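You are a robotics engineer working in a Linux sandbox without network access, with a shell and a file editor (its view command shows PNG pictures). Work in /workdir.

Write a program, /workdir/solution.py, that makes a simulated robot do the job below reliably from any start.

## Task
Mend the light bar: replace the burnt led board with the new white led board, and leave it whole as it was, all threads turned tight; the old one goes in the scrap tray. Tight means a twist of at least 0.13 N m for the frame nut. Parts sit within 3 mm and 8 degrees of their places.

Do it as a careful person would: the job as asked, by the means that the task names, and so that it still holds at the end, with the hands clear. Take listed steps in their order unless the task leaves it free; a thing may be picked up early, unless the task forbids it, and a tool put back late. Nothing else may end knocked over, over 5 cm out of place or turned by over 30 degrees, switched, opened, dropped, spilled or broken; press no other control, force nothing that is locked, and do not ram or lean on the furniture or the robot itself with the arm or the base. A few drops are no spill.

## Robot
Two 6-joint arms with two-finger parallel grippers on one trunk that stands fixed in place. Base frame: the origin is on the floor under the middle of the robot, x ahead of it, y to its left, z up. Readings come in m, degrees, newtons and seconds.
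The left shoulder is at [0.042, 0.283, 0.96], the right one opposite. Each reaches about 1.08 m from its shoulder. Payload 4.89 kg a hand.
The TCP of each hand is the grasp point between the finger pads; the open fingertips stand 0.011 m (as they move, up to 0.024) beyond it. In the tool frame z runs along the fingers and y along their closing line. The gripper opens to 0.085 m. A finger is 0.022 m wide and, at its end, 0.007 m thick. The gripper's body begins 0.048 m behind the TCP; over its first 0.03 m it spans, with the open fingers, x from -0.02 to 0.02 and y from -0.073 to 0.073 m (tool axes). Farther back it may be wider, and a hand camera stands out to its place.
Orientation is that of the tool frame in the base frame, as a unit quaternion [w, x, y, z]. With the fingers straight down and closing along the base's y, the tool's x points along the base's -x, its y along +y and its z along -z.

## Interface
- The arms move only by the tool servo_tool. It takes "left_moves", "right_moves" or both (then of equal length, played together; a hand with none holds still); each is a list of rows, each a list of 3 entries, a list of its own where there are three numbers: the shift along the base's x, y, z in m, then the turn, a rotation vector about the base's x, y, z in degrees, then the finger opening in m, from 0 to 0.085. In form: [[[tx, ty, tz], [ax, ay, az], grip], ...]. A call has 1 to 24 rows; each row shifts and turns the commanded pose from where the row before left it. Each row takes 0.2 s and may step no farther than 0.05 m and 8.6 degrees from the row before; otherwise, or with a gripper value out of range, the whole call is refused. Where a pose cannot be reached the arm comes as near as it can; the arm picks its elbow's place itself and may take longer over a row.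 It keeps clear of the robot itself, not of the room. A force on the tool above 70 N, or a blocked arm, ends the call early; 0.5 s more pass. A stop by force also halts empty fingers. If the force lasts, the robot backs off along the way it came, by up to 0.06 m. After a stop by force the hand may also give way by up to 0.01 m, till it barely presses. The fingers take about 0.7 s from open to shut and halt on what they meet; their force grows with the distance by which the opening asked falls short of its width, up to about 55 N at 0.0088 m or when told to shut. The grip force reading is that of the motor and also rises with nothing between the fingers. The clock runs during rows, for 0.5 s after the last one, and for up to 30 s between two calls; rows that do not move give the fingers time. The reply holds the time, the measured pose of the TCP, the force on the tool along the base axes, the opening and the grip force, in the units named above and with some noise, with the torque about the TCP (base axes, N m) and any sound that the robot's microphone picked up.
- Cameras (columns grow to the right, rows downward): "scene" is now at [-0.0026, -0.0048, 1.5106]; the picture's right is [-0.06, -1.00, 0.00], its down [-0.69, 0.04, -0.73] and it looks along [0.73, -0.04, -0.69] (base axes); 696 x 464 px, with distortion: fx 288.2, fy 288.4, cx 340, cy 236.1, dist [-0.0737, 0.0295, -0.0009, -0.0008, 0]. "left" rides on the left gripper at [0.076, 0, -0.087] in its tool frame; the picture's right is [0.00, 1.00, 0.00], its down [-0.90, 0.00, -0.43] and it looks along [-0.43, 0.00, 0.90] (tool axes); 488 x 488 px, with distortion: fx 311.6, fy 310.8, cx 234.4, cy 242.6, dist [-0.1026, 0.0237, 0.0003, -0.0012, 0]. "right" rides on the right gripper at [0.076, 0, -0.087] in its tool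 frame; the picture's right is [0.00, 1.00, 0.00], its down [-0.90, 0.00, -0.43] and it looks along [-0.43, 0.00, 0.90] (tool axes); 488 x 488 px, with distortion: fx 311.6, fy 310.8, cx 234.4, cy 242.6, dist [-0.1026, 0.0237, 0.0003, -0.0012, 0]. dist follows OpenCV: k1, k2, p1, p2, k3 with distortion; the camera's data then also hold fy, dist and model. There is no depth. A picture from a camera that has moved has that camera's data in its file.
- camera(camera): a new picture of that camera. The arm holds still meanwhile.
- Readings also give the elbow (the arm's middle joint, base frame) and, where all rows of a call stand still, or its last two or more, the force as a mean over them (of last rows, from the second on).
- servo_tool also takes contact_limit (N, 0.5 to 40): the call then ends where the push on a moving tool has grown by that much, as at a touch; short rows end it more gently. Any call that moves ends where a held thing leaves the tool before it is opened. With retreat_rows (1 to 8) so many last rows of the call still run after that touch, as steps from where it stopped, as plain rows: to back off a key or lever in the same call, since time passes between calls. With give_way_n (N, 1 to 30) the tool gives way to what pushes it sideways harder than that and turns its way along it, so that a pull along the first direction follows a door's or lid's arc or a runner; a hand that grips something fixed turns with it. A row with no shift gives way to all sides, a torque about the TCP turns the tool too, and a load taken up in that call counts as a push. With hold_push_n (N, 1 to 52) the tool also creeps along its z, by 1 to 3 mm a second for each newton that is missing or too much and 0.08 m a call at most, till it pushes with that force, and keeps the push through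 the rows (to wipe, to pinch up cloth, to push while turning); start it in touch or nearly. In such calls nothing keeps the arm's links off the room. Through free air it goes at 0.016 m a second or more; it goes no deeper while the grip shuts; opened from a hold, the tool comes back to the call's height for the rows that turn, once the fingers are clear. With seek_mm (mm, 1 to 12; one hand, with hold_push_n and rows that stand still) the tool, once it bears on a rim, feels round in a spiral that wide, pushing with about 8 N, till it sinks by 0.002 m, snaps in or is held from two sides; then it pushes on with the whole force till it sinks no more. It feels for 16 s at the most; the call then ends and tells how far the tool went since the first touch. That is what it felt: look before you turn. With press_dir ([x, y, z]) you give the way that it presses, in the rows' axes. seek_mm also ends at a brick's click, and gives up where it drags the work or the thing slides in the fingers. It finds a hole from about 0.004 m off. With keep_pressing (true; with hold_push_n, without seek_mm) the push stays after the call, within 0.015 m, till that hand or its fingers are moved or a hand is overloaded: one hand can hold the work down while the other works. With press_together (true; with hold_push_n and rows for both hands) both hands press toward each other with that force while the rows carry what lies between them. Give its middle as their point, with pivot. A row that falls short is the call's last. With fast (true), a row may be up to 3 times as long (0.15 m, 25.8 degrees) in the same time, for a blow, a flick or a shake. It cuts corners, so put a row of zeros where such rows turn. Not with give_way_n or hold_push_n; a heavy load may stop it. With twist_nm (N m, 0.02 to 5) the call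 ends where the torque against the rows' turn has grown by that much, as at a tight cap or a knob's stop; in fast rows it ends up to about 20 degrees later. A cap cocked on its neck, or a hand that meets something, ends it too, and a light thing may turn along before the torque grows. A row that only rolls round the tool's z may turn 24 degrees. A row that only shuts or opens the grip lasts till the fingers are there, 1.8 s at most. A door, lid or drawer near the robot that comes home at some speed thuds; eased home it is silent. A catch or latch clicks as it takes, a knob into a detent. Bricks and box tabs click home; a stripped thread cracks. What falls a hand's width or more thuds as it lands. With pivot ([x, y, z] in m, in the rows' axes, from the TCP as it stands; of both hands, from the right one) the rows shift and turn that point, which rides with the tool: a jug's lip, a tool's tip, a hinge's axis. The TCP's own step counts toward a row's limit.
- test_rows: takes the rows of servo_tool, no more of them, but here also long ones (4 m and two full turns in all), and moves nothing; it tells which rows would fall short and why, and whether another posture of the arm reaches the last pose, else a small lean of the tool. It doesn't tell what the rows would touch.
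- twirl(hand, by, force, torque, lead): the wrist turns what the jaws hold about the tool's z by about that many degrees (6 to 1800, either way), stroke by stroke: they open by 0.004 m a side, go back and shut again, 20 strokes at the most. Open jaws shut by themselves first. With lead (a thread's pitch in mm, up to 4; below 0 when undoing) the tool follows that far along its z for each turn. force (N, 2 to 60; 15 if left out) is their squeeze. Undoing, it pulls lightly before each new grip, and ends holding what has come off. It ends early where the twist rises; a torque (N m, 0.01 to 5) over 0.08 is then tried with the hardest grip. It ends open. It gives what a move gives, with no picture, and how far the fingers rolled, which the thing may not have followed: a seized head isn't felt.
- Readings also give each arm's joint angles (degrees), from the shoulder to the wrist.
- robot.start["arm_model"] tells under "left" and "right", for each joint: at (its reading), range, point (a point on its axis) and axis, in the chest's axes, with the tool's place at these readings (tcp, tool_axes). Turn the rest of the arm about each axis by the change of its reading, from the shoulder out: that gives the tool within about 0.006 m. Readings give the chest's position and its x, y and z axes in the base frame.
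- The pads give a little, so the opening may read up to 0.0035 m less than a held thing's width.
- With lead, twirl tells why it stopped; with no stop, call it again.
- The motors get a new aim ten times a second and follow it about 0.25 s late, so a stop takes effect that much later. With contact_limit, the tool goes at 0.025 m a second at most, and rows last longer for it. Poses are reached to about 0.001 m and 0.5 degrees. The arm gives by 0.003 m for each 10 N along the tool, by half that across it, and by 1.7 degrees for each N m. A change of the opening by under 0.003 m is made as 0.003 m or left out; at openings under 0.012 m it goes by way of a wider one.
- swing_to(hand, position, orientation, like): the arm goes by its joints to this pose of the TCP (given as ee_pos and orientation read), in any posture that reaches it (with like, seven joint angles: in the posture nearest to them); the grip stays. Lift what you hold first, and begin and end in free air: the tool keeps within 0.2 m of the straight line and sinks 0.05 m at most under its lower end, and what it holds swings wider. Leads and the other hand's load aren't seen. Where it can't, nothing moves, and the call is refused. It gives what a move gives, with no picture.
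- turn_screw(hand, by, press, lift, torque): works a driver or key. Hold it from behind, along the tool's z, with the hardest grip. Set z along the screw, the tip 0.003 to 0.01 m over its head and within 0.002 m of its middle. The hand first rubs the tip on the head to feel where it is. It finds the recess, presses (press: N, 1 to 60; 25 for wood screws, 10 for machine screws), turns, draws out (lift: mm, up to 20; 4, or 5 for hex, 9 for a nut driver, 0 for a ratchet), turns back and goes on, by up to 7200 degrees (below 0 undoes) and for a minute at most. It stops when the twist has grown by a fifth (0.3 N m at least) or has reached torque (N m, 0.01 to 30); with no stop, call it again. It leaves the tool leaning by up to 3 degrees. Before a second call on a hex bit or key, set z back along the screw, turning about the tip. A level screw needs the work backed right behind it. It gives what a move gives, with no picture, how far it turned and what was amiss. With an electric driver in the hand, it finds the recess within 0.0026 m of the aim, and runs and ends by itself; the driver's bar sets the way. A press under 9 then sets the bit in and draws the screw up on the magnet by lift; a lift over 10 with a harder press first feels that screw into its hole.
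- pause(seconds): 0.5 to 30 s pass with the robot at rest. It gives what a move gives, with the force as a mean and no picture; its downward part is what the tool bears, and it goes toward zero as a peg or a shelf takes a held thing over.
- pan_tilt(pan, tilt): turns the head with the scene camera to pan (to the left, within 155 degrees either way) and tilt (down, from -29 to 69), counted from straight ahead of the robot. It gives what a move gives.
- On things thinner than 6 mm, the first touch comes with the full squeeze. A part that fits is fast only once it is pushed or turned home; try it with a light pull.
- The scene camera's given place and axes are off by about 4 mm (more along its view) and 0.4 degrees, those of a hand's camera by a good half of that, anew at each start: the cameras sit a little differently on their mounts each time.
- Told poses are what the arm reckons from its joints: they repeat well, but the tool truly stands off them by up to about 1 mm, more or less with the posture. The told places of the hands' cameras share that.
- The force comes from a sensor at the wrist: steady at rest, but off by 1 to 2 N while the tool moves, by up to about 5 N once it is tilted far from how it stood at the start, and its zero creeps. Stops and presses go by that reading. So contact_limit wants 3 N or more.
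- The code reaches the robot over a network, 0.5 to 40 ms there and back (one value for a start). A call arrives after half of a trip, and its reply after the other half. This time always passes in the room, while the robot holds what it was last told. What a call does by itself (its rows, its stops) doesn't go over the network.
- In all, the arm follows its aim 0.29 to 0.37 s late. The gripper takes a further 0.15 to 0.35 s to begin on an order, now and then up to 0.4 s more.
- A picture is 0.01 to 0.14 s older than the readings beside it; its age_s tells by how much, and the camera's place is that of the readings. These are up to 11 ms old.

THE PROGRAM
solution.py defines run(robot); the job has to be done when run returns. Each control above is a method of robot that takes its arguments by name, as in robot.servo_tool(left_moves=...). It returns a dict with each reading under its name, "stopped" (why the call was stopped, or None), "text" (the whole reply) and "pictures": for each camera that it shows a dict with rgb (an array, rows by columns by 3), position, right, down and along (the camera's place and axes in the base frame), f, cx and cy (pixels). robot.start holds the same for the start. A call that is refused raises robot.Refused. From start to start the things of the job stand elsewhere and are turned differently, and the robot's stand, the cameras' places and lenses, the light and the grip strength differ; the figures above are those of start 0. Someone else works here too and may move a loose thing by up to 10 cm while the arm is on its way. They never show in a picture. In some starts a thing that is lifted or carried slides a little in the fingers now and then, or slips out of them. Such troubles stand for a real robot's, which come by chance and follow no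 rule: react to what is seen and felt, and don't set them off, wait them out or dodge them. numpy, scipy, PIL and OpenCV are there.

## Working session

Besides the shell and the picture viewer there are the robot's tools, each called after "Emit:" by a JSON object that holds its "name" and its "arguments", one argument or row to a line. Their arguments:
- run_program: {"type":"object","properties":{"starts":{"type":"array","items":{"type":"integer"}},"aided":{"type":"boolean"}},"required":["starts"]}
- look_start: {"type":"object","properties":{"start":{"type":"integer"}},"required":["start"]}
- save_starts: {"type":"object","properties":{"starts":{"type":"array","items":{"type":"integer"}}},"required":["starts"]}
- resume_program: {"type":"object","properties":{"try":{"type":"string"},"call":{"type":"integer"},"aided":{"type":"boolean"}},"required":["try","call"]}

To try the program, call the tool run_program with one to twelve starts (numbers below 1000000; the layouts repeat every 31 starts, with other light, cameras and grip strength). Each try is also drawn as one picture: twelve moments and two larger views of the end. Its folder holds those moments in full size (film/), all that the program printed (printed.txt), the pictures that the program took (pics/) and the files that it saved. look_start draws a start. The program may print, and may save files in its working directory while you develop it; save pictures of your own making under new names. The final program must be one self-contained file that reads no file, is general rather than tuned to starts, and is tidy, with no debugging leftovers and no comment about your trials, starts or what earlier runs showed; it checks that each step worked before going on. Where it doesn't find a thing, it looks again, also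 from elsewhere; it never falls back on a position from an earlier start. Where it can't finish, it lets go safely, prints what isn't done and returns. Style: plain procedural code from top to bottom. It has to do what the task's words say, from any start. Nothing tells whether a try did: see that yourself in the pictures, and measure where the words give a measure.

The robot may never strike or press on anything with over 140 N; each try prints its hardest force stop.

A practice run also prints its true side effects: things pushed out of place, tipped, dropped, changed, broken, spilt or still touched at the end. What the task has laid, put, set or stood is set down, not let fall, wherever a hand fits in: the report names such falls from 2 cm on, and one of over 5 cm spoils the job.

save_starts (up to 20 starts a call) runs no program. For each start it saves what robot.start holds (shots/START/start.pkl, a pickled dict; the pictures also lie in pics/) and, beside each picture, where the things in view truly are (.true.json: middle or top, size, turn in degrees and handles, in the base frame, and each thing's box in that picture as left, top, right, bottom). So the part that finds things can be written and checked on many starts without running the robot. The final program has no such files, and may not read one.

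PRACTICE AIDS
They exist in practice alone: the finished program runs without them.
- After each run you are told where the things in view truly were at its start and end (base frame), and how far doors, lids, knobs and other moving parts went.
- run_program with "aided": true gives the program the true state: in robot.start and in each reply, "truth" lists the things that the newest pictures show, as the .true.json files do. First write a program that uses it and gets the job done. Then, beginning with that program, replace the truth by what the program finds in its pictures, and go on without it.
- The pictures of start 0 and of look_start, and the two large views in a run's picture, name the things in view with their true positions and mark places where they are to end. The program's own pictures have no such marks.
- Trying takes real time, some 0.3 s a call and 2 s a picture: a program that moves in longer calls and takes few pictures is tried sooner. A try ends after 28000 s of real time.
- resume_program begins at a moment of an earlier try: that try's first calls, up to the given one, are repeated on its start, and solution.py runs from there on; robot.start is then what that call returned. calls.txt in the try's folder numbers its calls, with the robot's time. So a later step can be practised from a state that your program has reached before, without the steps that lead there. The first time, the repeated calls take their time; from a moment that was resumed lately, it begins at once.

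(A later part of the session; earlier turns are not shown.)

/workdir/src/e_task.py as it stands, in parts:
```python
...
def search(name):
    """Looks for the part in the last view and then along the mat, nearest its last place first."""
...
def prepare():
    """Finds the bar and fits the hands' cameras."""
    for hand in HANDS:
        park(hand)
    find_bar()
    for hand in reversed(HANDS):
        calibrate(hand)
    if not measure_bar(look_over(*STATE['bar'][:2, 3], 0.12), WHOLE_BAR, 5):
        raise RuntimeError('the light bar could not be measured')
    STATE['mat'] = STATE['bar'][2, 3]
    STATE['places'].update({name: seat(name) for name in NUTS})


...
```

Emit:
{"name": "run_program", "arguments": {
  "starts": [0,2,3,6,8,13,14,20,21,24,27,28],
  "aided": true
}}

```text
start 0: the program ran to its end; ended at 1516 s after 627 calls; force stops 0; side effects: none; picture: runs/018_start0/film.png
truly, at the start (base frame, m): white led board middle [0.717, -0.17, 0.775], turned -90.0 degrees; opal diffuser middle [0.82, 0.09, 0.791], turned -90.0 degrees; clamp frame middle [0.82, 0.09, 0.788], turned -90.0 degrees; frame nut middle [0.82, 0.176, 0.803], turned -90.0 degrees; frame nut middle [0.82, 0.004, 0.803], turned -90.0 degrees; lightbar scrap top [0.822, -0.165, 0.764], turned -90.0 degrees; scrap tray middle [0.822, -0.165, 0.773], turned -90.0 degrees; light bar board middle [0.775, 0.09, 0.759], turned -90.0 degrees
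truly, at the end (base frame, m): opal diffuser middle [0.825, 0.09, 0.795], turned -94.0 degrees; clamp frame middle [0.825, 0.09, 0.792], turned -94.0 degrees; frame nut middle [0.83, 0.175, 0.81], turned 70.0 degrees; frame nut middle [0.752, 0.004, 0.77], turned -48.0 degrees; burnt led board middle [0.821, -0.165, 0.771], turned -90.0 degrees; lightbar scrap top [0.822, -0.165, 0.764], turned -90.0 degrees
truly, parts that move: near light head turns from -20 (shut) to 30 (open) degrees: 0 at the start, 0 to 0 on the way, 0 at the end; near light switch turns from -12 (shut) to 12 (open) degrees: 12 at the start, 12 to 12 on the way, 12 at the end; near dimmer dial turns from -120 (shut) to 120 (open) degrees: 0 at the start, 0 to 0 on the way, 0 at the end; touch panel turns from 21 (shut) to 50 (open) degrees: 20.7 at the start, 20.7 to 20.7 on the way, 20.7 at the end
Stopped because the left nut could not be tightened.
Not done: screw on left nut, screw on right nut

start 2: the program ran to its end; ended at 1482 s after 609 calls; force stops 0; side effects: none; picture: runs/018_start2/film.png
truly, at the start (base frame, m): white led board middle [0.717, -0.22, 0.775], turned -90.0 degrees; opal diffuser middle [0.82, 0.04, 0.791], turned -90.0 degrees; clamp frame middle [0.82, 0.04, 0.788], turned -90.0 degrees; frame nut middle [0.82, 0.126, 0.803], turned -90.0 degrees; frame nut middle [0.82, -0.046, 0.803], turned -90.0 degrees; lightbar scrap top [0.822, -0.215, 0.764], turned -90.0 degrees; light bar board middle [0.775, 0.04, 0.759], turned -90.0 degrees; light bar housing middle [0.82, 0.04, 0.779], turned -90.0 degrees; scrap tray middle [0.822, -0.215, 0.773], turned -90.0 degrees
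truly, at the end (base frame, m): opal diffuser middle [0.787, 0.055, 0.795], turned -98.0 degrees; clamp frame middle [0.786, 0.055, 0.792], turned -98.0 degrees; frame nut middle [0.798, 0.14, 0.811], turned 87.0 degrees; frame nut middle [0.736, -0.04, 0.77], turned -126.0 degrees; burnt led board middle [0.822, -0.215, 0.771], turned -90.0 degrees; lightbar scrap top [0.822, -0.215, 0.764], turned -90.0 degrees
truly, parts that move: near dimmer dial turns from -120 (shut) to 120 (open) degrees: 0 at the start, 0 to 0 on the way, 0 at the end; near light head turns from -20 (shut) to 30 (open) degrees: 0 at the start, 0 to 0 on the way, 0 at the end; near light switch turns from -12 (shut) to 12 (open) degrees: 12 at the start, 12 to 12 on the way, 12 at the end; touch panel turns from 21 (shut) to 50 (open) degrees: 20.7 at the start, 20.7 to 20.7 on the way, 20.7 at the end
Stopped because the left nut could not be tightened.
Not done: screw on left nut, screw on right nut

start 3: the program ran to its end; ended at 1261 s after 540 calls; force stops 0; side effects: lightbar nut1 on the floor; mouse was pushed out of place; stylus was pushed out of place; lightbar housing was pushed out of place; picture: runs/018_start3/film.png
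truly, at the start (base frame, m): white led board middle [0.782, 0.039, 0.767], turned 90.0 degrees; opal diffuser middle [0.92, 0.19, 0.791], turned -90.0 degrees; clamp frame middle [0.92, 0.19, 0.788], turned -90.0 degrees; frame nut middle [0.92, 0.276, 0.803], turned -90.0 degrees; frame nut middle [0.92, 0.104, 0.803], turned -90.0 degrees; lightbar scrap top [0.922, -0.065, 0.764], turned -90.0 degrees
truly, at the end (base frame, m): opal diffuser middle [0.992, 0.191, 0.792], turned -55.0 degrees; clamp frame middle [0.992, 0.192, 0.789], turned -55.0 degrees; frame nut middle [0.944, 0.261, 0.81], turned 109.0 degrees; frame nut middle [0.762, 0.059, 0.01], turned 78.0 degrees; burnt led board middle [0.922, -0.065, 0.771], turned -91.0 degrees; lightbar scrap top [0.922, -0.065, 0.764], turned -90.0 degrees
truly, parts that move: near dimmer dial turns from -120 (shut) to 120 (open) degrees: 0 at the start, 0 to 0 on the way, 0 at the end; near light head turns from -20 (shut) to 30 (open) degrees: 0 at the start, 0 to 0 on the way, 0 at the end; near light switch turns from -12 (shut) to 12 (open) degrees: 12 at the start, 12 to 12 on the way, 12 at the end
Stopped because the fingers could not be brought round the left nut.
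Not done: screw on left nut, screw on right nut

start 6: the program ran to its end; ended at 1228 s after 561 calls; force stops 0; side effects: none; picture: runs/018_start6/film.png
truly, at the start (base frame, m): white led board middle [0.849, -0.055, 0.767], turned -4.0 degrees; opal diffuser middle [0.87, 0.09, 0.791], turned -90.0 degrees; clamp frame middle [0.87, 0.09, 0.788], turned -90.0 degrees; frame nut middle [0.87, 0.176, 0.803], turned -90.0 degrees; frame nut middle [0.87, 0.004, 0.803], turned -90.0 degrees; lightbar scrap top [0.854, -0.203, 0.764], turned 85.0 degrees; scrap tray middle [0.854, -0.203, 0.773], turned 85.0 degrees; light bar board middle [0.825, 0.09, 0.759], turned -90.0 degrees; light bar housing middle [0.87, 0.09, 0.779], turned -90.0 degrees
truly, at the end (base frame, m): opal diffuser middle [0.868, 0.091, 0.795], turned -90.0 degrees; clamp frame middle [0.868, 0.092, 0.792], turned -90.0 degrees; frame nut middle [0.869, 0.176, 0.81], turned 92.0 degrees; frame nut middle [0.802, 0.004, 0.77], turned -47.0 degrees; burnt led board middle [0.854, -0.203, 0.771], turned -95.0 degrees; lightbar scrap top [0.854, -0.203, 0.764], turned 85.0 degrees
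truly, parts that move: near dimmer dial turns from -120 (shut) to 120 (open) degrees: 0 at the start, 0 to 0 on the way, 0 at the end; near light head turns from -20 (shut) to 30 (open) degrees: 0 at the start, 0 to 0 on the way, 0 at the end; near light switch turns from -12 (shut) to 12 (open) degrees: 12 at the start, 12 to 12 on the way, 12 at the end; touch panel turns from 21 (shut) to 50 (open) degrees: 20.7 at the start, 20.7 to 20.7 on the way, 20.7 at the end
Stopped because the left nut could not be tightened.
Not done: screw on left nut, screw on right nut

start 8: the program ran to its end; ended at 1299 s after 580 calls; force stops 0; side effects: lightbar nut1 on the floor; stylus was pushed out of place; lightbar housing was pushed out of place; mouse was pushed out of place; keyboard was pushed out of place; picture: runs/018_start8/film.png
truly, at the start (base frame, m): white led board middle [0.794, -0.21, 0.772], turned 90.0 degrees; opal diffuser middle [0.87, -0.01, 0.791], turned -90.0 degrees; clamp frame middle [0.87, -0.01, 0.788], turned -90.0 degrees; frame nut middle [0.87, 0.076, 0.803], turned -90.0 degrees; frame nut middle [0.87, -0.096, 0.803], turned -90.0 degrees; lightbar scrap top [0.872, -0.265, 0.764], turned -90.0 degrees; scrap tray middle [0.872, -0.265, 0.773], turned -90.0 degrees
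truly, at the end (base frame, m): opal diffuser middle [0.925, 0.003, 0.793], turned -57.0 degrees; clamp frame middle [0.924, 0.003, 0.79], turned -57.0 degrees; frame nut middle [0.879, 0.075, 0.814], turned 104.0 degrees; burnt led board middle [0.872, -0.265, 0.771], turned -89.0 degrees; lightbar scrap top [0.872, -0.265, 0.764], turned -90.0 degrees
truly, parts that move: near dimmer dial turns from -120 (shut) to 120 (open) degrees: 0 at the start, 0 to 0 on the way, 0 at the end; near light head turns from -20 (shut) to 30 (open) degrees: 0 at the start, 0 to 0 on the way, 0 at the end; near light switch turns from -12 (shut) to 12 (open) degrees: 12 at the start, 12 to 12 on the way, 12 at the end; touch panel turns from 21 (shut) to 50 (open) degrees: 20.7 at the start, 20.7 to 20.7 on the way, 20.7 at the end
Stopped because the left nut could not be tightened.
Not done: screw on left nut, screw on right nut

start 13: the program ran to its end; ended at 1325 s after 542 calls; force stops 0; side effects: none; picture: runs/018_start13/film.png
truly, at the start (base frame, m): white led board middle [0.826, -0.188, 0.772], turned 88.0 degrees; opal diffuser middle [0.92, 0.14, 0.791], turned -90.0 degrees; clamp frame middle [0.92, 0.14, 0.788], turned -90.0 degrees; frame nut middle [0.92, 0.226, 0.803], turned -90.0 degrees; frame nut middle [0.92, 0.054, 0.803], turned -90.0 degrees; lightbar scrap top [0.818, 0.015, 0.764], turned 84.0 degrees; scrap tray middle [0.818, 0.015, 0.773], turned 84.0 degrees
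truly, at the end (base frame, m): opal diffuser middle [0.925, 0.14, 0.795], turned -94.0 degrees; clamp frame middle [0.925, 0.14, 0.792], turned -94.0 degrees; frame nut middle [0.932, 0.225, 0.81], turned 88.0 degrees; frame nut middle [0.853, 0.14, 0.77], turned -39.0 degrees; burnt led board middle [0.818, 0.016, 0.771], turned -95.0 degrees; lightbar scrap top [0.818, 0.015, 0.764], turned 84.0 degrees
truly, parts that move: near light head turns from -20 (shut) to 30 (open) degrees: 0 at the start, 0 to 0 on the way, 0 at the end; near light switch turns from -12 (shut) to 12 (open) degrees: 12 at the start, 12 to 12 on the way, 12 at the end; near dimmer dial turns from -120 (shut) to 120 (open) degrees: 0 at the start, 0 to 0 on the way, 0 at the end; right clamp knob turns from 0 (shut) to 120 (open) degrees: 0 at the start, 0 to 0 on the way, 0 at the end; touch panel turns from 21 (shut) to 50 (open) degrees: 20.7 at the start, 20.7 to 20.7 on the way, 20.7 at the end
Stopped because the left nut could not be tightened.
Not done: screw on left nut, screw on right nut

start 14: the program ran to its end; ended at 1378 s after 582 calls; force stops 0; side effects: none; picture: runs/018_start14/film.png
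truly, at the start (base frame, m): white led board middle [0.682, -0.119, 0.769], turned 82.0 degrees; opal diffuser middle [0.82, 0.09, 0.791], turned -90.0 degrees; clamp frame middle [0.82, 0.09, 0.788], turned -90.0 degrees; frame nut middle [0.82, 0.176, 0.803], turned -90.0 degrees; frame nut middle [0.82, 0.004, 0.803], turned -90.0 degrees; lightbar scrap top [0.822, -0.165, 0.764], turned -90.0 degrees; light bar board middle [0.775, 0.09, 0.759], turned -90.0 degrees; light bar housing middle [0.82, 0.09, 0.779], turned -90.0 degrees; scrap tray middle [0.822, -0.165, 0.773], turned -90.0 degrees
truly, at the end (base frame, m): opal diffuser middle [0.828, 0.09, 0.795], turned -95.0 degrees; clamp frame middle [0.828, 0.09, 0.792], turned -95.0 degrees; frame nut middle [0.834, 0.175, 0.81], turned 67.0 degrees; frame nut middle [0.752, 0.004, 0.77], turned -49.0 degrees; burnt led board middle [0.822, -0.165, 0.771], turned -90.0 degrees; lightbar scrap top [0.822, -0.165, 0.764], turned -90.0 degrees
truly, parts that move: near dimmer dial turns from -120 (shut) to 120 (open) degrees: 0 at the start, 0 to 0 on the way, 0 at the end; near light head turns from -20 (shut) to 30 (open) degrees: 0 at the start, 0 to 0 on the way, 0 at the end; near light switch turns from -12 (shut) to 12 (open) degrees: 12 at the start, 12 to 12 on the way, 12 at the end; touch panel turns from 21 (shut) to 50 (open) degrees: 20.7 at the start, 20.7 to 20.7 on the way, 20.7 at the end
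Stopped because the left nut could not be tightened.
Not done: screw on left nut, screw on right nut

start 20: the program ran to its end; ended at 1091 s after 441 calls; force stops 0; side effects: none; picture: runs/018_start20/film.png
truly, at the start (base frame, m): white led board middle [0.679, -0.186, 0.767], turned 94.0 degrees; opal diffuser middle [0.82, 0.04, 0.791], turned -90.0 degrees; clamp frame middle [0.82, 0.04, 0.788], turned -90.0 degrees; frame nut middle [0.82, 0.126, 0.803], turned -90.0 degrees; frame nut middle [0.82, -0.046, 0.803], turned -90.0 degrees; lightbar scrap top [0.802, -0.233, 0.764], turned -91.0 degrees; light bar board middle [0.775, 0.04, 0.759], turned -90.0 degrees; light bar housing middle [0.82, 0.04, 0.779], turned -90.0 degrees; scrap tray middle [0.802, -0.233, 0.773], turned -91.0 degrees; light bar leaflet middle [0.976, 0.04, 0.883], turned -90.0 degrees; sticky notes middle [0.97, 0.31, 0.755], turned -97.0 degrees; mug middle [0.98, 0.45, 0.797], turned -30.0 degrees
truly, at the end (base frame, m): opal diffuser middle [0.807, 0.04, 0.796], turned -90.0 degrees; clamp frame middle [0.807, 0.04, 0.792], turned -89.0 degrees; frame nut middle [0.81, 0.127, 0.808], turned 89.0 degrees; frame nut middle [0.755, -0.042, 0.769], turned -79.0 degrees; burnt led board middle [0.802, -0.233, 0.771], turned -91.0 degrees; lightbar scrap top [0.802, -0.233, 0.764], turned -91.0 degrees
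truly, parts that move: near dimmer dial turns from -120 (shut) to 120 (open) degrees: 0 at the start, 0 to 0 on the way, 0 at the end; near light head turns from -20 (shut) to 30 (open) degrees: 0 at the start, 0 to 0 on the way, 0 at the end; near light switch turns from -12 (shut) to 12 (open) degrees: 12 at the start, 12 to 12 on the way, 12 at the end; touch panel turns from 21 (shut) to 50 (open) degrees: 20.7 at the start, 20.7 to 20.7 on the way, 20.7 at the end; right spring contact slides from 0 (shut) to 4 (open) mm: -0 at the start, -0 to -0 on the way, -0 at the end; left spring contact slides from 0 (shut) to 4 (open) mm: -0 at the start, -0 to -0 on the way, -0 at the end; right clamp knob turns from 0 (shut) to 120 (open) degrees: 0 at the start, 0 to 0 on the way, 0 at the end
Stopped because the left nut was not found.
Not done: screw on left nut, screw on right nut

start 21: the program ran to its end; ended at 700 s after 310 calls; force stops 0; side effects: none; picture: runs/018_start21/film.png
truly, at the start (base frame, m): white led board middle [0.692, -0.232, 0.772], turned -107.0 degrees; opal diffuser middle [0.82, 0.04, 0.791], turned -90.0 degrees; clamp frame middle [0.82, 0.04, 0.788], turned -90.0 degrees; frame nut middle [0.82, 0.126, 0.803], turned -90.0 degrees; frame nut middle [0.82, -0.046, 0.803], turned -90.0 degrees; lightbar scrap top [0.822, -0.215, 0.764], turned -90.0 degrees; scrap tray middle [0.822, -0.215, 0.773], turned -90.0 degrees; light bar board middle [0.775, 0.04, 0.759], turned -90.0 degrees; stylus middle [0.966, -0.35, 0.753], turned -78.0 degrees; light bar housing middle [0.82, 0.04, 0.779], turned -90.0 degrees
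truly, at the end (base frame, m): white led board middle [0.84, -0.019, 0.776], turned -91.0 degrees; opal diffuser middle [0.842, -0.019, 0.794], turned -91.0 degrees; clamp frame middle [0.724, -0.09, 0.765], turned -90.0 degrees; frame nut middle [0.776, 0.068, 0.77], turned -42.0 degrees; frame nut middle [0.774, -0.103, 0.77], turned -44.0 degrees; burnt led board middle [0.84, -0.273, 0.771], turned -91.0 degrees; lightbar scrap top [0.839, -0.273, 0.764], turned -91.0 degrees
truly, parts that move: near dimmer dial turns from -120 (shut) to 120 (open) degrees: 0 at the start, 0 to 0 on the way, 0 at the end; near light head turns from -20 (shut) to 30 (open) degrees: 0 at the start, 0 to 0 on the way, 0 at the end; near light switch turns from -12 (shut) to 12 (open) degrees: 12 at the start, 12 to 12 on the way, 12 at the end; touch panel turns from 21 (shut) to 50 (open) degrees: 20.7 at the start, 20.7 to 20.7 on the way, 20.7 at the end
Stopped because there is no room to lay the frame down.
Not done: put on frame, screw on left nut, screw on right nut

start 24: the program ran to its end; ended at 1427 s after 608 calls; force stops 0; side effects: none; picture: runs/018_start24/film.png
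truly, at the start (base frame, m): white led board middle [0.638, -0.215, 0.768], turned -89.0 degrees; opal diffuser middle [0.77, 0.14, 0.791], turned -90.0 degrees; clamp frame middle [0.77, 0.14, 0.788], turned -90.0 degrees; frame nut middle [0.77, 0.226, 0.803], turned -90.0 degrees; frame nut middle [0.77, 0.054, 0.803], turned -90.0 degrees; lightbar scrap top [0.761, -0.095, 0.764], turned 93.0 degrees; mug middle [0.93, 0.55, 0.797], turned -30.0 degrees; sticky notes middle [0.92, 0.41, 0.755], turned -97.0 degrees; rechargeable battery middle [0.875, 0.635, 0.775], turned -90.0 degrees; scrap tray middle [0.761, -0.095, 0.773], turned 93.0 degrees; light bar housing middle [0.77, 0.14, 0.779], turned -90.0 degrees; light bar board middle [0.725, 0.14, 0.759], turned -90.0 degrees; rechargeable battery middle [0.875, 0.67, 0.775], turned -90.0 degrees; right spring contact middle [0.879, 0.744, 0.824], slid to -0.0 (shut 0.0, open 0.004); light bar leaflet middle [0.926, 0.14, 0.883], turned -90.0 degrees; left spring contact middle [0.879, 0.766, 0.824], slid to -0.0 (shut 0.0, open 0.004)
truly, at the end (base frame, m): opal diffuser middle [0.769, 0.139, 0.794], turned -92.0 degrees; clamp frame middle [0.769, 0.138, 0.791], turned -92.0 degrees; frame nut middle [0.77, 0.225, 0.807], turned 90.0 degrees; frame nut middle [0.702, 0.054, 0.77], turned -65.0 degrees; burnt led board middle [0.761, -0.094, 0.771], turned -87.0 degrees; lightbar scrap top [0.761, -0.095, 0.764], turned 93.0 degrees
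truly, parts that move: right spring contact slides from 0 (shut) to 4 (open) mm: -0 at the start, -0 to -0 on the way, -0 at the end; left spring contact slides from 0 (shut) to 4 (open) mm: -0 at the start, -0 to -0 on the way, -0 at the end; near dimmer dial turns from -120 (shut) to 120 (open) degrees: 0 at the start, 0 to 0 on the way, 0 at the end; near light head turns from -20 (shut) to 30 (open) degrees: 0 at the start, 0 to 0 on the way, 0 at the end; near light switch turns from -12 (shut) to 12 (open) degrees: 12 at the start, 12 to 12 on the way, 12 at the end; right clamp knob turns from 0 (shut) to 120 (open) degrees: 0 at the start, 0 to 0 on the way, 0 at the end
Stopped because the left nut could not be tightened.
Not done: screw on left nut, screw on right nut

start 27: the program ran to its end; ended at 1418 s after 554 calls; force stops 0; side effects: lightbar nut1 on the floor; lightbar housing was pushed out of place; picture: runs/018_start27/film.png
truly, at the start (base frame, m): white led board middle [0.767, -0.22, 0.775], turned -90.0 degrees; opal diffuser middle [0.87, 0.04, 0.791], turned -90.0 degrees; clamp frame middle [0.87, 0.04, 0.788], turned -90.0 degrees; frame nut middle [0.87, 0.126, 0.803], turned -90.0 degrees; frame nut middle [0.87, -0.046, 0.803], turned -90.0 degrees; lightbar scrap top [0.849, -0.186, 0.764], turned -93.0 degrees; scrap tray middle [0.849, -0.186, 0.773], turned -93.0 degrees
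truly, at the end (base frame, m): 
truly, parts that move: near light head turns from -20 (shut) to 30 (open) degrees: 0 at the start, 0 to 0 on the way, 0 at the end; near light switch turns from -12 (shut) to 12 (open) degrees: 12 at the start, 12 to 12 on the way, 12 at the end; near dimmer dial turns from -120 (shut) to 120 (open) degrees: 0 at the start, 0 to 0 on the way, 0 at the end
Stopped because the fingers could not be brought round the left nut.
Not done: screw on left nut, screw on right nut

start 28: the program ran to its end; ended at 1376 s after 618 calls; force stops 0; side effects: lightbar housing was pushed out of place; picture: runs/018_start28/film.png
truly, at the start (base frame, m): white led board middle [0.707, -0.174, 0.773], turned -73.0 degrees; opal diffuser middle [0.82, 0.14, 0.791], turned -90.0 degrees; clamp frame middle [0.82, 0.14, 0.788], turned -90.0 degrees; frame nut middle [0.82, 0.226, 0.803], turned -90.0 degrees; frame nut middle [0.82, 0.054, 0.803], turned -90.0 degrees; lightbar scrap top [0.822, -0.115, 0.764], turned -90.0 degrees; scrap tray middle [0.822, -0.115, 0.773], turned -90.0 degrees; light bar board middle [0.775, 0.14, 0.759], turned -90.0 degrees; light bar housing middle [0.82, 0.14, 0.779], turned -90.0 degrees
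truly, at the end (base frame, m): opal diffuser middle [0.771, 0.174, 0.795], turned -142.0 degrees; clamp frame middle [0.771, 0.175, 0.792], turned -142.0 degrees; frame nut middle [0.84, 0.227, 0.81], turned 44.0 degrees; frame nut middle [0.749, 0.053, 0.77], turned -32.0 degrees; burnt led board middle [0.822, -0.115, 0.771], turned -90.0 degrees; lightbar scrap top [0.822, -0.115, 0.764], turned -90.0 degrees
truly, parts that move: near light head turns from -20 (shut) to 30 (open) degrees: 0 at the start, 0 to 0 on the way, 0 at the end; near light switch turns from -12 (shut) to 12 (open) degrees: 12 at the start, 12 to 12 on the way, 12 at the end; near dimmer dial turns from -120 (shut) to 120 (open) degrees: 0 at the start, 0 to 0 on the way, 0 at the end
Stopped because the left nut could not be tightened.
Not done: screw on left nut, screw on right nut
```

```bash
cd /workdir && awk '/===== screw_on/{f=1} f' runs/018_start0/log.txt | cut -c1-230 | head -70
```

```text
#264 672.8 ===== screw_on left nut
#264 672.8 grasp left nut left 0.00 79.79 63.27
#265 676.7       . l 12  [752.60 176.10 841.20] e [0.00 0.70 -0.30] op 32.00 F [0.40 0.20 -1.00] Tz 0.00 el 78.40  
#267 677.7 sight left nut 0.97 0.99 1.00 [0.7524 0.1752 0.7597 h-19.9 t0.0] err [0.37 -0.80 0.20] dyaw 35.1 tilt 0
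#268 679.0       . l 2  [752.30 175.50 821.50] e [-0.10 0.30 -0.10] op 32.00 F [0.70 -0.50 0.00] Tz 0.00 el 79.20  
#269 681.1       . l 7 {'contact_limit': 5} [752.30 175.40 796.30] e [-0.10 0.20 -0.30] op 32.00 F [-0.40 -0.20 -0.10] Tz 0.01 el 80.00  
#270 682.4       . l 1  [752.30 175.40 796.40] e [-0.10 0.20 -0.20] op 20.10 F [-0.30 -0.30 -0.40] Tz 0.00 el 80.00  
#271 685.5       . l 12 {'contact_limit': 8} [751.80 175.60 843.50] e [-0.60 0.40 0.00] op 20.10 F [0.60 -0.20 -0.80] Tz -0.01 el 78.40  
#272 687.1       . l 5  [819.20 175.00 843.00] e [-0.20 0.30 -0.30] op 20.10 F [-0.10 -0.10 -0.50] Tz -0.02 el 62.70  
#274 688.1 sight left nut 0.97 0.99 0.93 [0.8192 0.1749 0.8068 h-17.8 t1.1] err [0.43 -0.17 0.30] dyaw 35.2 tilt 0
#274 688.1    slid [0.14 -0.08 0.68 0.02 1.02 0.00]
#274 688.1 measure bar 0.86 0.91 [0.8192 0.0883 0.7590 h89.7 t0.0] err [0.25 -0.72 -1.00] dyaw -0.3 tilt 0
#275 690.3       . l 6  [818.90 174.20 843.30] e [-0.00 0.50 0.00] op 20.10 F [0.00 -0.30 -0.50] Tz 0.00 el 63.60  
#276 691.3       . l 2 {'contact_limit': 3.5} [819.10 174.40 836.60] e [0.20 0.70 0.10] op 20.10 F [0.40 -0.10 -0.70] Tz 0.00 el 63.90  
#277 692.6       . l 4 {'contact_limit': 3.5} [818.90 174.40 833.60] e  op 20.10 F [0.40 0.40 0.60] Tz 0.02 el 64.00 STOP stopped in row 4 (left hand): the force on the tool changed by as much as was asked; the commanded pose now 
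#277 692.6 lowered 1.11 [-0.31 0.61 -1.11 0.08 0.33 -0.00]
#278 695.5       . l 11  [819.00 175.20 833.60] e [-0.10 0.20 0.50] op 20.10 F [0.80 3.40 0.00] Tz 0.03 el 64.20  
#279 702.2       . l 24 {'twist_nm': 0.08} [818.90 175.70 833.60] e [-0.20 0.70 0.20] op 20.70 F [0.50 4.10 -0.60] Tz 0.02 el 64.60  
#280 709.5       . l 24 {'twist_nm': 0.08} [818.90 176.00 833.00] e [-0.20 1.00 -0.20] op 20.10 F [-0.20 6.50 -0.20] Tz 0.03 el 64.30  
#281 716.7       . l 24 {'twist_nm': 0.08} [819.00 175.70 832.90] e [-0.10 0.70 -0.10] op 20.70 F [0.20 3.40 -0.50] Tz 0.01 el 64.40  
#282 723.4       . l 24 {'twist_nm': 0.08} [818.90 175.60 832.90] e [-0.20 0.60 0.10] op 20.10 F [0.30 4.10 -0.30] Tz 0.03 el 64.40  
#283 730.9       . l 24 {'twist_nm': 0.08} [819.20 175.40 832.50] e [0.10 0.40 -0.10] op 20.70 F [-0.60 3.90 -0.70] Tz 0.03 el 64.40  
#284 737.5       . l 24 {'twist_nm': 0.08} [818.80 175.70 832.00] e [-0.30 0.70 -0.40] op 20.10 F [0.60 3.40 -0.70] Tz 0.03 el 64.50  
#285 744.0       . l 24 {'twist_nm': 0.08} [818.80 175.40 831.80] e [-0.30 0.40 -0.40] op 20.70 F [0.10 3.70 -0.20] Tz 0.03 el 64.50  
#286 751.1       . l 24 {'twist_nm': 0.08} [818.90 174.90 831.80] e [-0.20 -0.10 -0.20] op 20.10 F [1.20 3.50 -0.10] Tz 0.02 el 64.50  
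#287 757.8       . l 24 {'twist_nm': 0.08} [818.80 175.30 831.60] e [-0.30 0.30 -0.20] op 20.70 F [1.60 3.80 -0.80] Tz 0.02 el 64.60  
#288 765.7       . l 24 {'twist_nm': 0.08} [818.80 175.30 831.50] e [-0.30 0.30 -0.10] op 20.10 F [0.60 3.60 -0.80] Tz 0.02 el 64.60  
#289 772.4       . l 24 {'twist_nm': 0.08} [818.90 175.00 831.40] e [-0.20 0.00 -0.00] op 20.70 F [0.30 3.50 -0.90] Tz 0.02 el 64.50  
#290 779.3       . l 24 {'twist_nm': 0.08} [818.60 175.70 831.30] e [-0.50 0.70 0.10] op 20.10 F [1.40 3.20 -0.60] Tz 0.02 el 64.70  
#291 786.2       . l 24 {'twist_nm': 0.08} [818.80 175.30 830.50] e [-0.30 0.30 -0.50] op 20.70 F [0.90 3.60 -0.20] Tz 0.02 el 64.80  
#292 792.7       . l 24 {'twist_nm': 0.08} [818.90 175.40 830.60] e [-0.20 0.40 -0.20] op 20.10 F [0.70 3.20 -0.40] Tz 0.01 el 64.50  
#293 799.4       . l 24 {'twist_nm': 0.08} [818.90 175.20 830.50] e [-0.20 0.20 -0.10] op 20.70 F [1.50 2.60 -0.20] Tz 0.03 el 64.50  
#294 806.0       . l 24 {'twist_nm': 0.08} [818.80 175.30 829.80] e [-0.30 0.30 -0.60] op 20.10 F [1.40 3.00 0.30] Tz 0.03 el 64.50  
#295 812.7       . l 24 {'twist_nm': 0.08} [818.90 175.30 829.90] e [-0.20 0.30 -0.30] op 20.70 F [0.80 3.40 -0.10] Tz 0.03 el 64.50  
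#296 819.4       . l 24 {'twist_nm': 0.08} [818.80 175.40 829.70] e [-0.30 0.40 -0.30] op 20.10 F [0.60 2.80 -0.40] Tz 0.03 el 64.60  
#297 826.3       . l 24 {'twist_nm': 0.08} [818.90 175.20 829.50] e [-0.20 0.20 -0.30] op 20.70 F [0.70 2.30 0.10] Tz 0.02 el 64.50  
#298 833.2       . l 24 {'twist_nm': 0.08} [818.80 175.30 829.20] e [-0.30 0.30 -0.40] op 20.10 F [1.20 2.80 -0.40] Tz 0.00 el 64.50  
#299 839.9       . l 24 {'twist_nm': 0.08} [818.90 175.20 829.30] e [-0.20 0.20 -0.30] op 20.70 F [0.90 2.70 -0.20] Tz 0.02 el 64.50  
#300 845.7       . l 24 {'twist_nm': 0.08} [818.80 174.20 829.60] e  op 20.10 F [0.00 0.20 -0.50] Tz -0.12 el 65.10 STOP stopped in row 20 (left hand): the torque grew by the amount asked; the commanded pose is now the measured on
#300 845.7 strokes 22
#301 851.5       . l 24 {'twist_nm': 0.22} [818.80 174.30 829.70] e  op 20.70 F [0.20 -0.10 -0.50] Tz -0.09 el 65.10 STOP stopped in row 12 (left hand): the torque grew by the amount asked; the commanded pose is now the measured o
#306 856.8       . l 1  [818.80 174.30 829.60] e [0.00 0.00 -0.10] op 29.60 F [0.00 -0.30 -0.70] Tz 0.01 el 65.10  
#310 860.9 twist 0.02
#311 867.3       . l 24 {'twist_nm': 0.22} [819.00 174.40 829.70] e [0.20 -0.20 0.10] op 20.70 F [0.30 -0.60 -0.10] Tz 0.24 el 65.20  
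#312 870.2       . l 11 {'twist_nm': 0.22} [819.00 174.70 829.60] e [0.10 -0.20 0.00] op 20.10 F [2.20 -0.50 -0.60] Tz 0.15 el 65.20  
#317 875.5       . l 1  [819.10 174.70 829.70] e [0.20 -0.20 0.10] op 29.20 F [0.00 -0.50 -0.60] Tz 0.01 el 65.00  
#321 879.6 twist 0.09
#322 885.9       . l 24 {'twist_nm': 0.22} [818.60 174.40 829.70] e [-0.10 0.00 0.10] op 20.10 F [0.20 -0.40 -0.50] Tz 0.28 el 65.00  
#323 890.3       . l 17 {'twist_nm': 0.22} [819.10 175.20 829.70] e [0.20 0.30 0.10] op 20.10 F [0.20 0.20 -0.50] Tz 0.10 el 64.90  
#328 895.5       . l 1  [819.10 175.20 829.70] e [0.20 0.30 0.10] op 29.20 F [0.20 -0.10 -0.90] Tz -0.01 el 64.80  
#332 899.5 twist 0.01
#332 899.5 LOST left nut
#333 901.1       . l 1  [819.10 175.20 829.70] e [0.20 0.30 0.10] op 32.00 F [0.40 0.10 -0.90] Tz 0.00 el 64.80  
#334 902.9       . l 6  [818.70 175.30 874.70] e [-0.20 0.40 0.10] op 32.00 F [0.20 0.30 -1.00] Tz -0.04 el 62.60  
#336 904.0 sight left nut 0.97 0.99 1.00 [0.8198 0.1742 0.7929 h-17.7 t0.0] err [-0.23 -0.77 0.38] dyaw 67.3 tilt 0
#336 904.0    nut off seat [-0.06 -0.10 0.88 -0.00 -0.00 -107.39]
#336 904.0 grasp left nut left 0.00 63.13 63.20
#337 906.0       . l 6  [819.90 174.30 875.40] e [0.10 0.10 0.60] op 32.00 F [0.30 -0.20 -0.60] Tz -0.01 el 61.20  
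#339 907.0 sight left nut 0.93 0.99 1.00 [0.8198 0.1742 0.7931 h-18.0 t0.0] err [-0.16 -0.82 0.62] dyaw 67.0 tilt 0
#340 908.3       . l 2  [819.70 174.40 855.10] e [-0.10 0.20 0.10] op 32.00 F [0.20 -0.80 -0.20] Tz 0.00 el 62.30  
#341 910.4       . l 7 {'contact_limit': 5} [820.10 174.20 829.90] e [0.30 0.00 -0.10] op 32.00 F [-0.60 -0.30 0.30] Tz 0.01 el 63.50  
#342 911.8       . l 1  [820.10 174.20 830.00] e [0.30 0.00 0.00] op 20.40 F [-0.50 -0.20 0.10] Tz 0.05 el 63.50  
#343 913.3       . l 4 {'contact_limit': 8} [820.10 173.70 843.10] e [0.30 -0.50 -0.20] op 20.40 F [1.40 -1.30 -4.90] Tz 0.16 el 62.90  
#344 914.2       . l 1  [819.40 174.50 843.50] e [-0.30 0.20 0.20] op 20.70 F [1.10 -2.30 -4.80] Tz 0.16 el 63.20  
#346 915.2 sight left nut 0.82 0.98 0.93 [0.8192 0.1748 0.8060 h-17.4 t0.4] err [0.16 -1.18 0.54] dyaw 67.6 tilt 4
#346 915.2    slid [-0.62 0.13 -0.57 -0.03 0.23 0.00]
#346 915.2 measure bar 0.50 0.91 [0.8212 0.0883 0.7598 h89.0 t0.0] err [2.16 -3.74 -7.21] dyaw -1.0 tilt 4
#346 915.2 measure bar 0.54 0.90 [0.8213 0.0916 0.7598 h88.8 t0.0] err [2.33 -0.41 -7.23] dyaw -1.2 tilt 4
#347 917.4       . l 6  [819.00 175.00 844.00] e [-1.00 0.60 0.70] op 20.40 F [-1.20 -0.40 -3.50] Tz -0.22 el 62.60  
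#348 918.4       . l 2 {'contact_limit': 3.5} [819.70 174.50 843.60] e  op 20.40 F [0.20 -0.60 -4.10] Tz -0.09 el 62.30 STOP stopped in row 2 (left hand): the force on the tool changed by as much as was asked; the commanded pose n
```

```bash
cd /workdir && for s in 2 3 6 8 13 14 20 24 27 28; do echo "-- $s $(grep -A1 '===== screw_on' runs/018_start$s/log.txt | tail -1 | cut -d' ' -f3-)"; awk '/===== screw_on/{f=1} f' runs/018_start$s/log.txt | awk '/nut off seat/{print; exit} {print}' | python3 -c "
import sys,re
o=[]
for l in sys.stdin:
    m=re.search(r\"\. [lr] (\d+) (\{.*\})? *\[.*op ([\d.]+) F \[(.*?)\] Tz (\S+)\",l)
    if m and m.group(2) and 'twist' in m.group(2):
        F=[float(x) for x in m.group(4).split()]
        o.append((('|' if '0.22' in m.group(2) else '')+m.group(5)[-4:].replace('0.','.') if m.group(5)[0]!='-' else m.group(5).replace('0.','.'))+('S' if 'STOP' in l else '')+('(%d)'%round((F[0]**2+F[1]**2)**.5)))
    elif re.search('lowered|strokes|twist |off seat',l): o.append(' '.join(l.split()[2:7]))
print(' '.join(o))"; done
```

```text
-- 2 grasp left nut left 0.00 75.94 58.89
lowered 0.43 [-0.16 0.21 -0.43 .02(1) .04(3) .03(3) .04(0) .03(3) .04(1) .02(1) .04(1) .04(0) .04(1) .05(1) .03(1) .03(3) .03(1) .02(3) .04(0) .01(0) .02(1) .05(0) .03(3) .04(2) -.07S(1) strokes 22 -.17S(1) twist -0.03 |.32(0) |.26(0) twist 0.10 |.23(1) -.03S(1) twist 0.04 nut off seat [-0.19 -1.24
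-- 3 grasp left nut left 0.00 62.57 39.39
lowered 0.89 [-0.22 0.54 -0.89 .03(1) .04(1) .07(1) .04(1) .04(1) .05(1) .05(1) .04(1) .04(1) .03(1) .03(1) .05(1) .06(1) .05(1) .05(1) .03(1) .03(1) .03(1) .05(1) .03(1) .06(0) -.09S(0) strokes 22 -.06S(1) twist 0.12 |.43(2) |.19(0) twist 0.04 |.16(1) -.08S(1) twist 0.00 nut off seat [0.22 -0.78
-- 6 grasp left nut left 0.00 68.73 49.22
lowered 0.93 [-0.23 -0.68 -0.92 .02(4) .03(3) .03(3) .03(4) .03(4) .02(2) .03(3) .03(3) .03(3) .03(3) .03(3) .03(3) .04(3) .04(3) .05(4) .02(1) .03(2) .04(3) .02(3) .02(2) .01(3) -.11S(0) strokes 22 -.13S(0) twist 0.03 |.11(2) |.02S(1) twist 0.06 |.26(0) |.29(1) twist 0.11 nut off seat [-0.45 -0.62
-- 8 grasp left nut left 0.00 58.77 35.82
lowered 0.48 [-0.46 0.50 -0.48 .05(2) .04(2) .04(3) .05(0) .05(0) .05(3) .05(0) .05(3) .04(3) .04(3) .03(0) .04(3) .04(2) .04(0) .04(0) .05(0) .04(1) .01(0) .01(0) .03(0) .04(1) -.07S(1) strokes 22 -.13S(1) twist -0.04 |.37(1) -.01S(0) twist 0.06 |.46(1) |.47(0) twist 0.18 nut off seat [-0.26 0.21
-- 13 grasp left nut left 0.00 59.44 35.05
lowered 0.78 [-0.60 -0.13 -0.77 .01(0) .01(3) .02(3) .02(0) .03(1) .01(0) .01(1) .02(1) .00(1) .00(3) .00(0) .02(1) -.01(0) .01(0) -.01(0) -.02(0) -.01(0) .01(3) .02(2) .03(3) .02(3) -.12S(1) strokes 22 |.00S(0) twist 0.08 |.18(1) |.19(0) twist 0.11 |.26(1) |.15(0) twist 0.05 nut off seat [-0.73 -0.58
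-- 14 grasp left nut left 0.00 80.00 62.97
lowered 1.72 [0.06 0.94 -1.73 .01(1) .01(1) .02(0) .03(1) .02(1) .02(1) .01(1) .04(1) .02(0) .03(1) .02(1) .02(1) .01(1) .02(0) .02(1) .02(1) .01(1) .02(2) .01(1) .01(1) .02(1) -.09S(0) strokes 22 -.17S(1) twist 0.03 |.30(1) |.04(2) twist -0.05 |.14(1) -.06S(1) twist 0.03 nut off seat [0.19 0.33
-- 20 grasp left nut left 0.00 75.54 58.20
lowered -0.38 [-0.62 0.08 0.39 .01(1) .01(0) .01(1) .00(1) .01(0) .01(0) .00(1) .01(1) .01(0) .01(2) .00(0) .02(0) .00(0) .00(1) .00(3) .01(0) .01(4) .00(1) .01(1) .00(1) .01(1) -.12S(1) strokes 22 -.20S(0) twist 0.00 |.31(1) |.04(0) twist -0.02 |.04(1) -.24S(0) twist -0.03 nut off seat [-0.11 0.11
-- 24 grasp left nut left 0.00 92.71 77.90
lowered 1.76 [0.31 0.34 -1.76 .04(1) .06(2) .04(1) .05(0) .04(1) .03(1) .04(1) .01(0) .01(1) .03(1) .06(1) .03(0) .04(1) .06(4) .05(3) .03(0) .03(0) .05(1) .02(1) .03(0) .03(1) .00S(1) strokes 22 |.18(1) |.22(0) twist 0.08 |.15(0) |.22(0) twist 0.09 |.20(0) |.22(0) twist 0.09 nut off seat [-0.46 -0.18
-- 27 grasp left nut left 0.00 64.42 43.51
lowered -0.47 [-0.29 0.15 0.48 .02(1) .03(1) .04(1) .02(1) .02(1) .03(0) -.01(1) .00(1) .04(1) .03(1) .02(1) .02(1) .02(1) -.01(1) -.01(1) .01(1) .00(1) -.01(1) .02(1) .01(0) .03(1) -.06S(1) strokes 22 -.16S(2) twist -0.04 |.40(2) |.08(2) twist 0.02 |.14(1) -.14S(1) twist -0.04 nut off seat [-0.51 -1.53
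-- 28 grasp left nut left 0.00 83.13 66.98
lowered 1.25 [0.07 0.78 -1.25 -.02(0) -.02(1) .00(1) .01(1) .00(1) .01(1) .03(0) .02(1) -.01(1) .01(0) .00(1) .01(1) -.02(1) .00(1) .00(0) -.01(0) .03(3) .04(0) -.02(1) .00(3) -.07(1) -.10S(1) strokes 22 -.18S(0) twist -0.05 |.13(0) |.19(1) twist 0.10 |.15(1) |.17(0) twist 0.10 nut off seat [-0.17 -0.13
```

```bash
cd /workdir && cat > ev.py <<'E'
"""ev.py RUN [maxline]: the unusual events in each try of a run"""
import sys,glob,re
for d in sorted(glob.glob(f'runs/{sys.argv[1]}_start*'),key=lambda d:int(d.split('start')[1])):
    try: L=open(d+'/log.txt').read().split('\n')
    except OSError: print('--',d,'no log'); continue
    print('--',d); step=''; out=[]; n={}
    for l in L:
        w=l.split()
        if len(w)<3: continue
        if w[2]=='=====':
            step=' '.join(w[3:]); n={}
            if len(sys.argv)>2 and sys.argv[2] in step: break
            continue
        k=w[2]; n[k]=n.get(k,0)+1; show=False
        nums=[float(x) for x in re.findall(r'-?\d+\.\d+',' '.join(w[2:]))]
        if k=='LOST' and 'screw_on' not in step: show=True
        if k=='search' and not (n[k]==1 and w[3] in('tray','white')): show=True
        if k=='slid' and (max(map(abs,nums[:3]))>1.6 or max(map(abs,nums[3:]))>3): show=True
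        if k=='lowered' and abs(nums[0])>2.5: show=True
        if k=='pull' and abs(nums[0])>0.35: show=True
        if k=='calibrate' and nums[0]<0.85: show=True
        if k=='sight' and 'err' in l:
            e=[float(x) for x in re.search(r'err \[(.*?)\]',l).group(1).split()]
            if nums[0]>.5 and nums[1]>.5 and nums[2]>.3 and (nums[0]<0.62 or max(map(abs,e))>2.5): show=True
        if k=='measure' and (nums[0]<0.65 or 'err' in l and max(abs(float(x)) for x in re.search(r'err \[(.*?)\]',l).group(1).split()[:2])>1.5): show=True
        if k=='.' and ('STOP' in l and 'as much as' not in l and 'torque grew' not in l): show=True; l=w[0]+' '+w[1]+' '+l[l.index('STOP'):]
        elif k=='.' and re.search(r"\['",l): show=True; l=w[0]+' '+w[1]+' '+l[l.index("['"):]
        elif k=='.' and ' e [' in l and max(abs(float(x)) for x in re.search(r' e \[(.*?)\]',l).group(1).split())>3: show=True
        if k=='NOTE': show=True
        if show: out.append(f'  [{step}] '+' '.join(l.split())[:150])
    for o in out[:int(sys.argv[3]) if len(sys.argv)>3 else 8]: print(o)
    if len(out)>8: print('   ...',len(out))
E
python3 ev.py 018 screw_on
```

```text
-- runs/018_start0
  [unscrew left nut] #58 216.6 pull 0.65
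-- runs/018_start2
  [unscrew right nut] #111 419.0 pull 0.60
-- runs/018_start3
  [unscrew left nut] #58 227.8 pull 0.50
  [unscrew right nut] #114 443.9 pull 0.43
  [lay_aside diffuser] #156 509.6 STOP stopped in row 7 (left hand): the held thing left the tool; the commanded pose is now the measured one
  [lay_aside diffuser] #156 509.6 LOST diffuser
  [scrap burnt board] #189 569.4 sight burnt board 0.51 0.84 0.95 [0.9200 0.1902 0.7647 h90.1 t0.0] err [-0.01 0.23 -1.76] dyaw 0.1 tilt 0
-- runs/018_start6
  [unscrew right nut] #114 418.7 pull -0.53
  [put_on diffuser] #221 595.9 STOP stopped in row 10 (left hand): the held thing left the tool; the commanded pose is now the measured one
  [put_on diffuser] #221 595.9 LOST diffuser
  [put_on diffuser] #229 606.8 search diffuser
-- runs/018_start8
-- runs/018_start13
-- runs/018_start14
  [unscrew left nut] #58 217.6 pull 0.88
  [unscrew left nut] #74 257.3 pull 0.68
  [unscrew left nut] #90 298.0 pull 1.05
  [unscrew right nut] #162 544.0 pull 0.95
  [unscrew right nut] #178 585.0 pull 0.77
  [unscrew right nut] #194 625.7 pull 0.50
-- runs/018_start20
  [unscrew left nut] #58 224.5 pull 0.82
  [put_on white board] #228 639.7 measure bar 0.91 0.90 [0.8216 0.0382 0.7597 h90.0 t0.0] err [0.62 -1.82 -0.31] dyaw -0.0 tilt 0
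  [put_on diffuser] #232 649.5 measure bar 0.86 0.87 [0.8204 0.0383 0.7592 h89.9 t0.0] err [-0.62 -1.73 -0.84] dyaw -0.1 tilt 0
  [put_on diffuser] #250 676.1 measure bar 0.86 0.95 [0.8203 0.0382 0.7601 h89.6 t0.0] err [-0.66 -1.74 0.05] dyaw -0.4 tilt 0
  [put_on frame] #253 679.3 measure bar 0.84 0.95 [0.8204 0.0384 0.7599 h89.6 t0.0] err [-0.59 -1.59 -0.11] dyaw -0.4 tilt 0
  [put_on frame] #271 706.5 measure bar 0.93 0.96 [0.8203 0.0382 0.7597 h89.7 t0.0] err [-0.72 -1.77 -0.25] dyaw -0.3 tilt 0
-- runs/018_start21
  [] #17 30.2 measure bar 0.96 0.96 [0.8215 0.0403 0.7595 h90.1 t0.0] err [1.53 0.31 -0.53] dyaw 0.1 tilt 0
  [put_on frame] #244 632.2 . l 15 [820.50 57.30 836.10] e [-0.20 6.80 7.10] op 56.40 F [-8.70 20.70 13.50] Tz 0.46 el 50.20
  [put_on frame] #246 633.2 slid [-0.43 -0.31 -1.37 -0.07 3.31 -0.32]
  [put_on frame] #247 634.2 . l 1 [821.40 56.20 836.70] e [1.00 6.70 5.80] op 56.40 F [-4.80 19.10 10.50] Tz 0.57 el 47.30
  [put_on frame] #250 636.1 . l 1 [820.20 47.50 836.10] e [-0.00 -1.10 5.70] op 56.40 F [-3.30 1.30 11.10] Tz -0.03 el 44.70
  [put_on frame] #253 638.2 . l 1 [820.10 47.10 836.00] e [-0.20 -1.00 5.60] op 56.40 F [-3.90 1.20 10.70] Tz -0.02 el 44.20
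  [put_on frame] #255 640.3 lowered 28.64 [3.53 -0.39 -28.42 -0.59 -0.14 0.17]
  [put_on frame] #256 641.3 . l 2 [820.40 47.70 836.50] e [0.10 -0.40 5.50] op 56.40 F [-4.80 -0.20 10.00] Tz 0.00 el 42.80
   ... 22
-- runs/018_start24
  [unscrew left nut] #58 211.0 pull 0.58
-- runs/018_start27
  [] #10 19.4 calibrate right 0.62 [0.75 -3.47 -4.96 -0.00 0.00 0.00] [1.26 1.31 1.39]
  [] #13 22.2 calibrate right 0.79 [0.65 -3.48 -5.02 -0.00 -0.00 0.00] [1.33 1.39 1.45]
  [put_on diffuser] #233 628.6 measure bar 0.80 0.84 [0.8695 0.0416 0.7593 h89.9 t0.0] err [-0.55 1.61 -0.67] dyaw -0.1 tilt 0
  [put_on frame] #236 631.8 measure bar 0.80 0.88 [0.8696 0.0419 0.7594 h89.9 t0.0] err [-0.42 1.87 -0.63] dyaw -0.1 tilt 0
  [put_on frame] #254 658.8 measure bar 0.89 0.96 [0.8699 0.0420 0.7592 h89.9 t0.0] err [-0.14 1.97 -0.76] dyaw -0.1 tilt 0
-- runs/018_start28
  [unscrew left nut] #58 214.6 pull 0.80
  [unscrew left nut] #74 253.6 pull 0.75
  [unscrew left nut] #90 292.6 pull 0.50
  [put_on white board] #245 663.8 measure bar 0.89 0.88 [0.8197 0.1382 0.7596 h90.2 t0.0] err [-0.30 -1.79 -0.37] dyaw 0.2 tilt 0
  [put_on diffuser] #248 668.5 measure bar 0.85 0.88 [0.8194 0.1381 0.7594 h90.0 t0.0] err [-0.61 -1.88 -0.64] dyaw 0.0 tilt 0
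```

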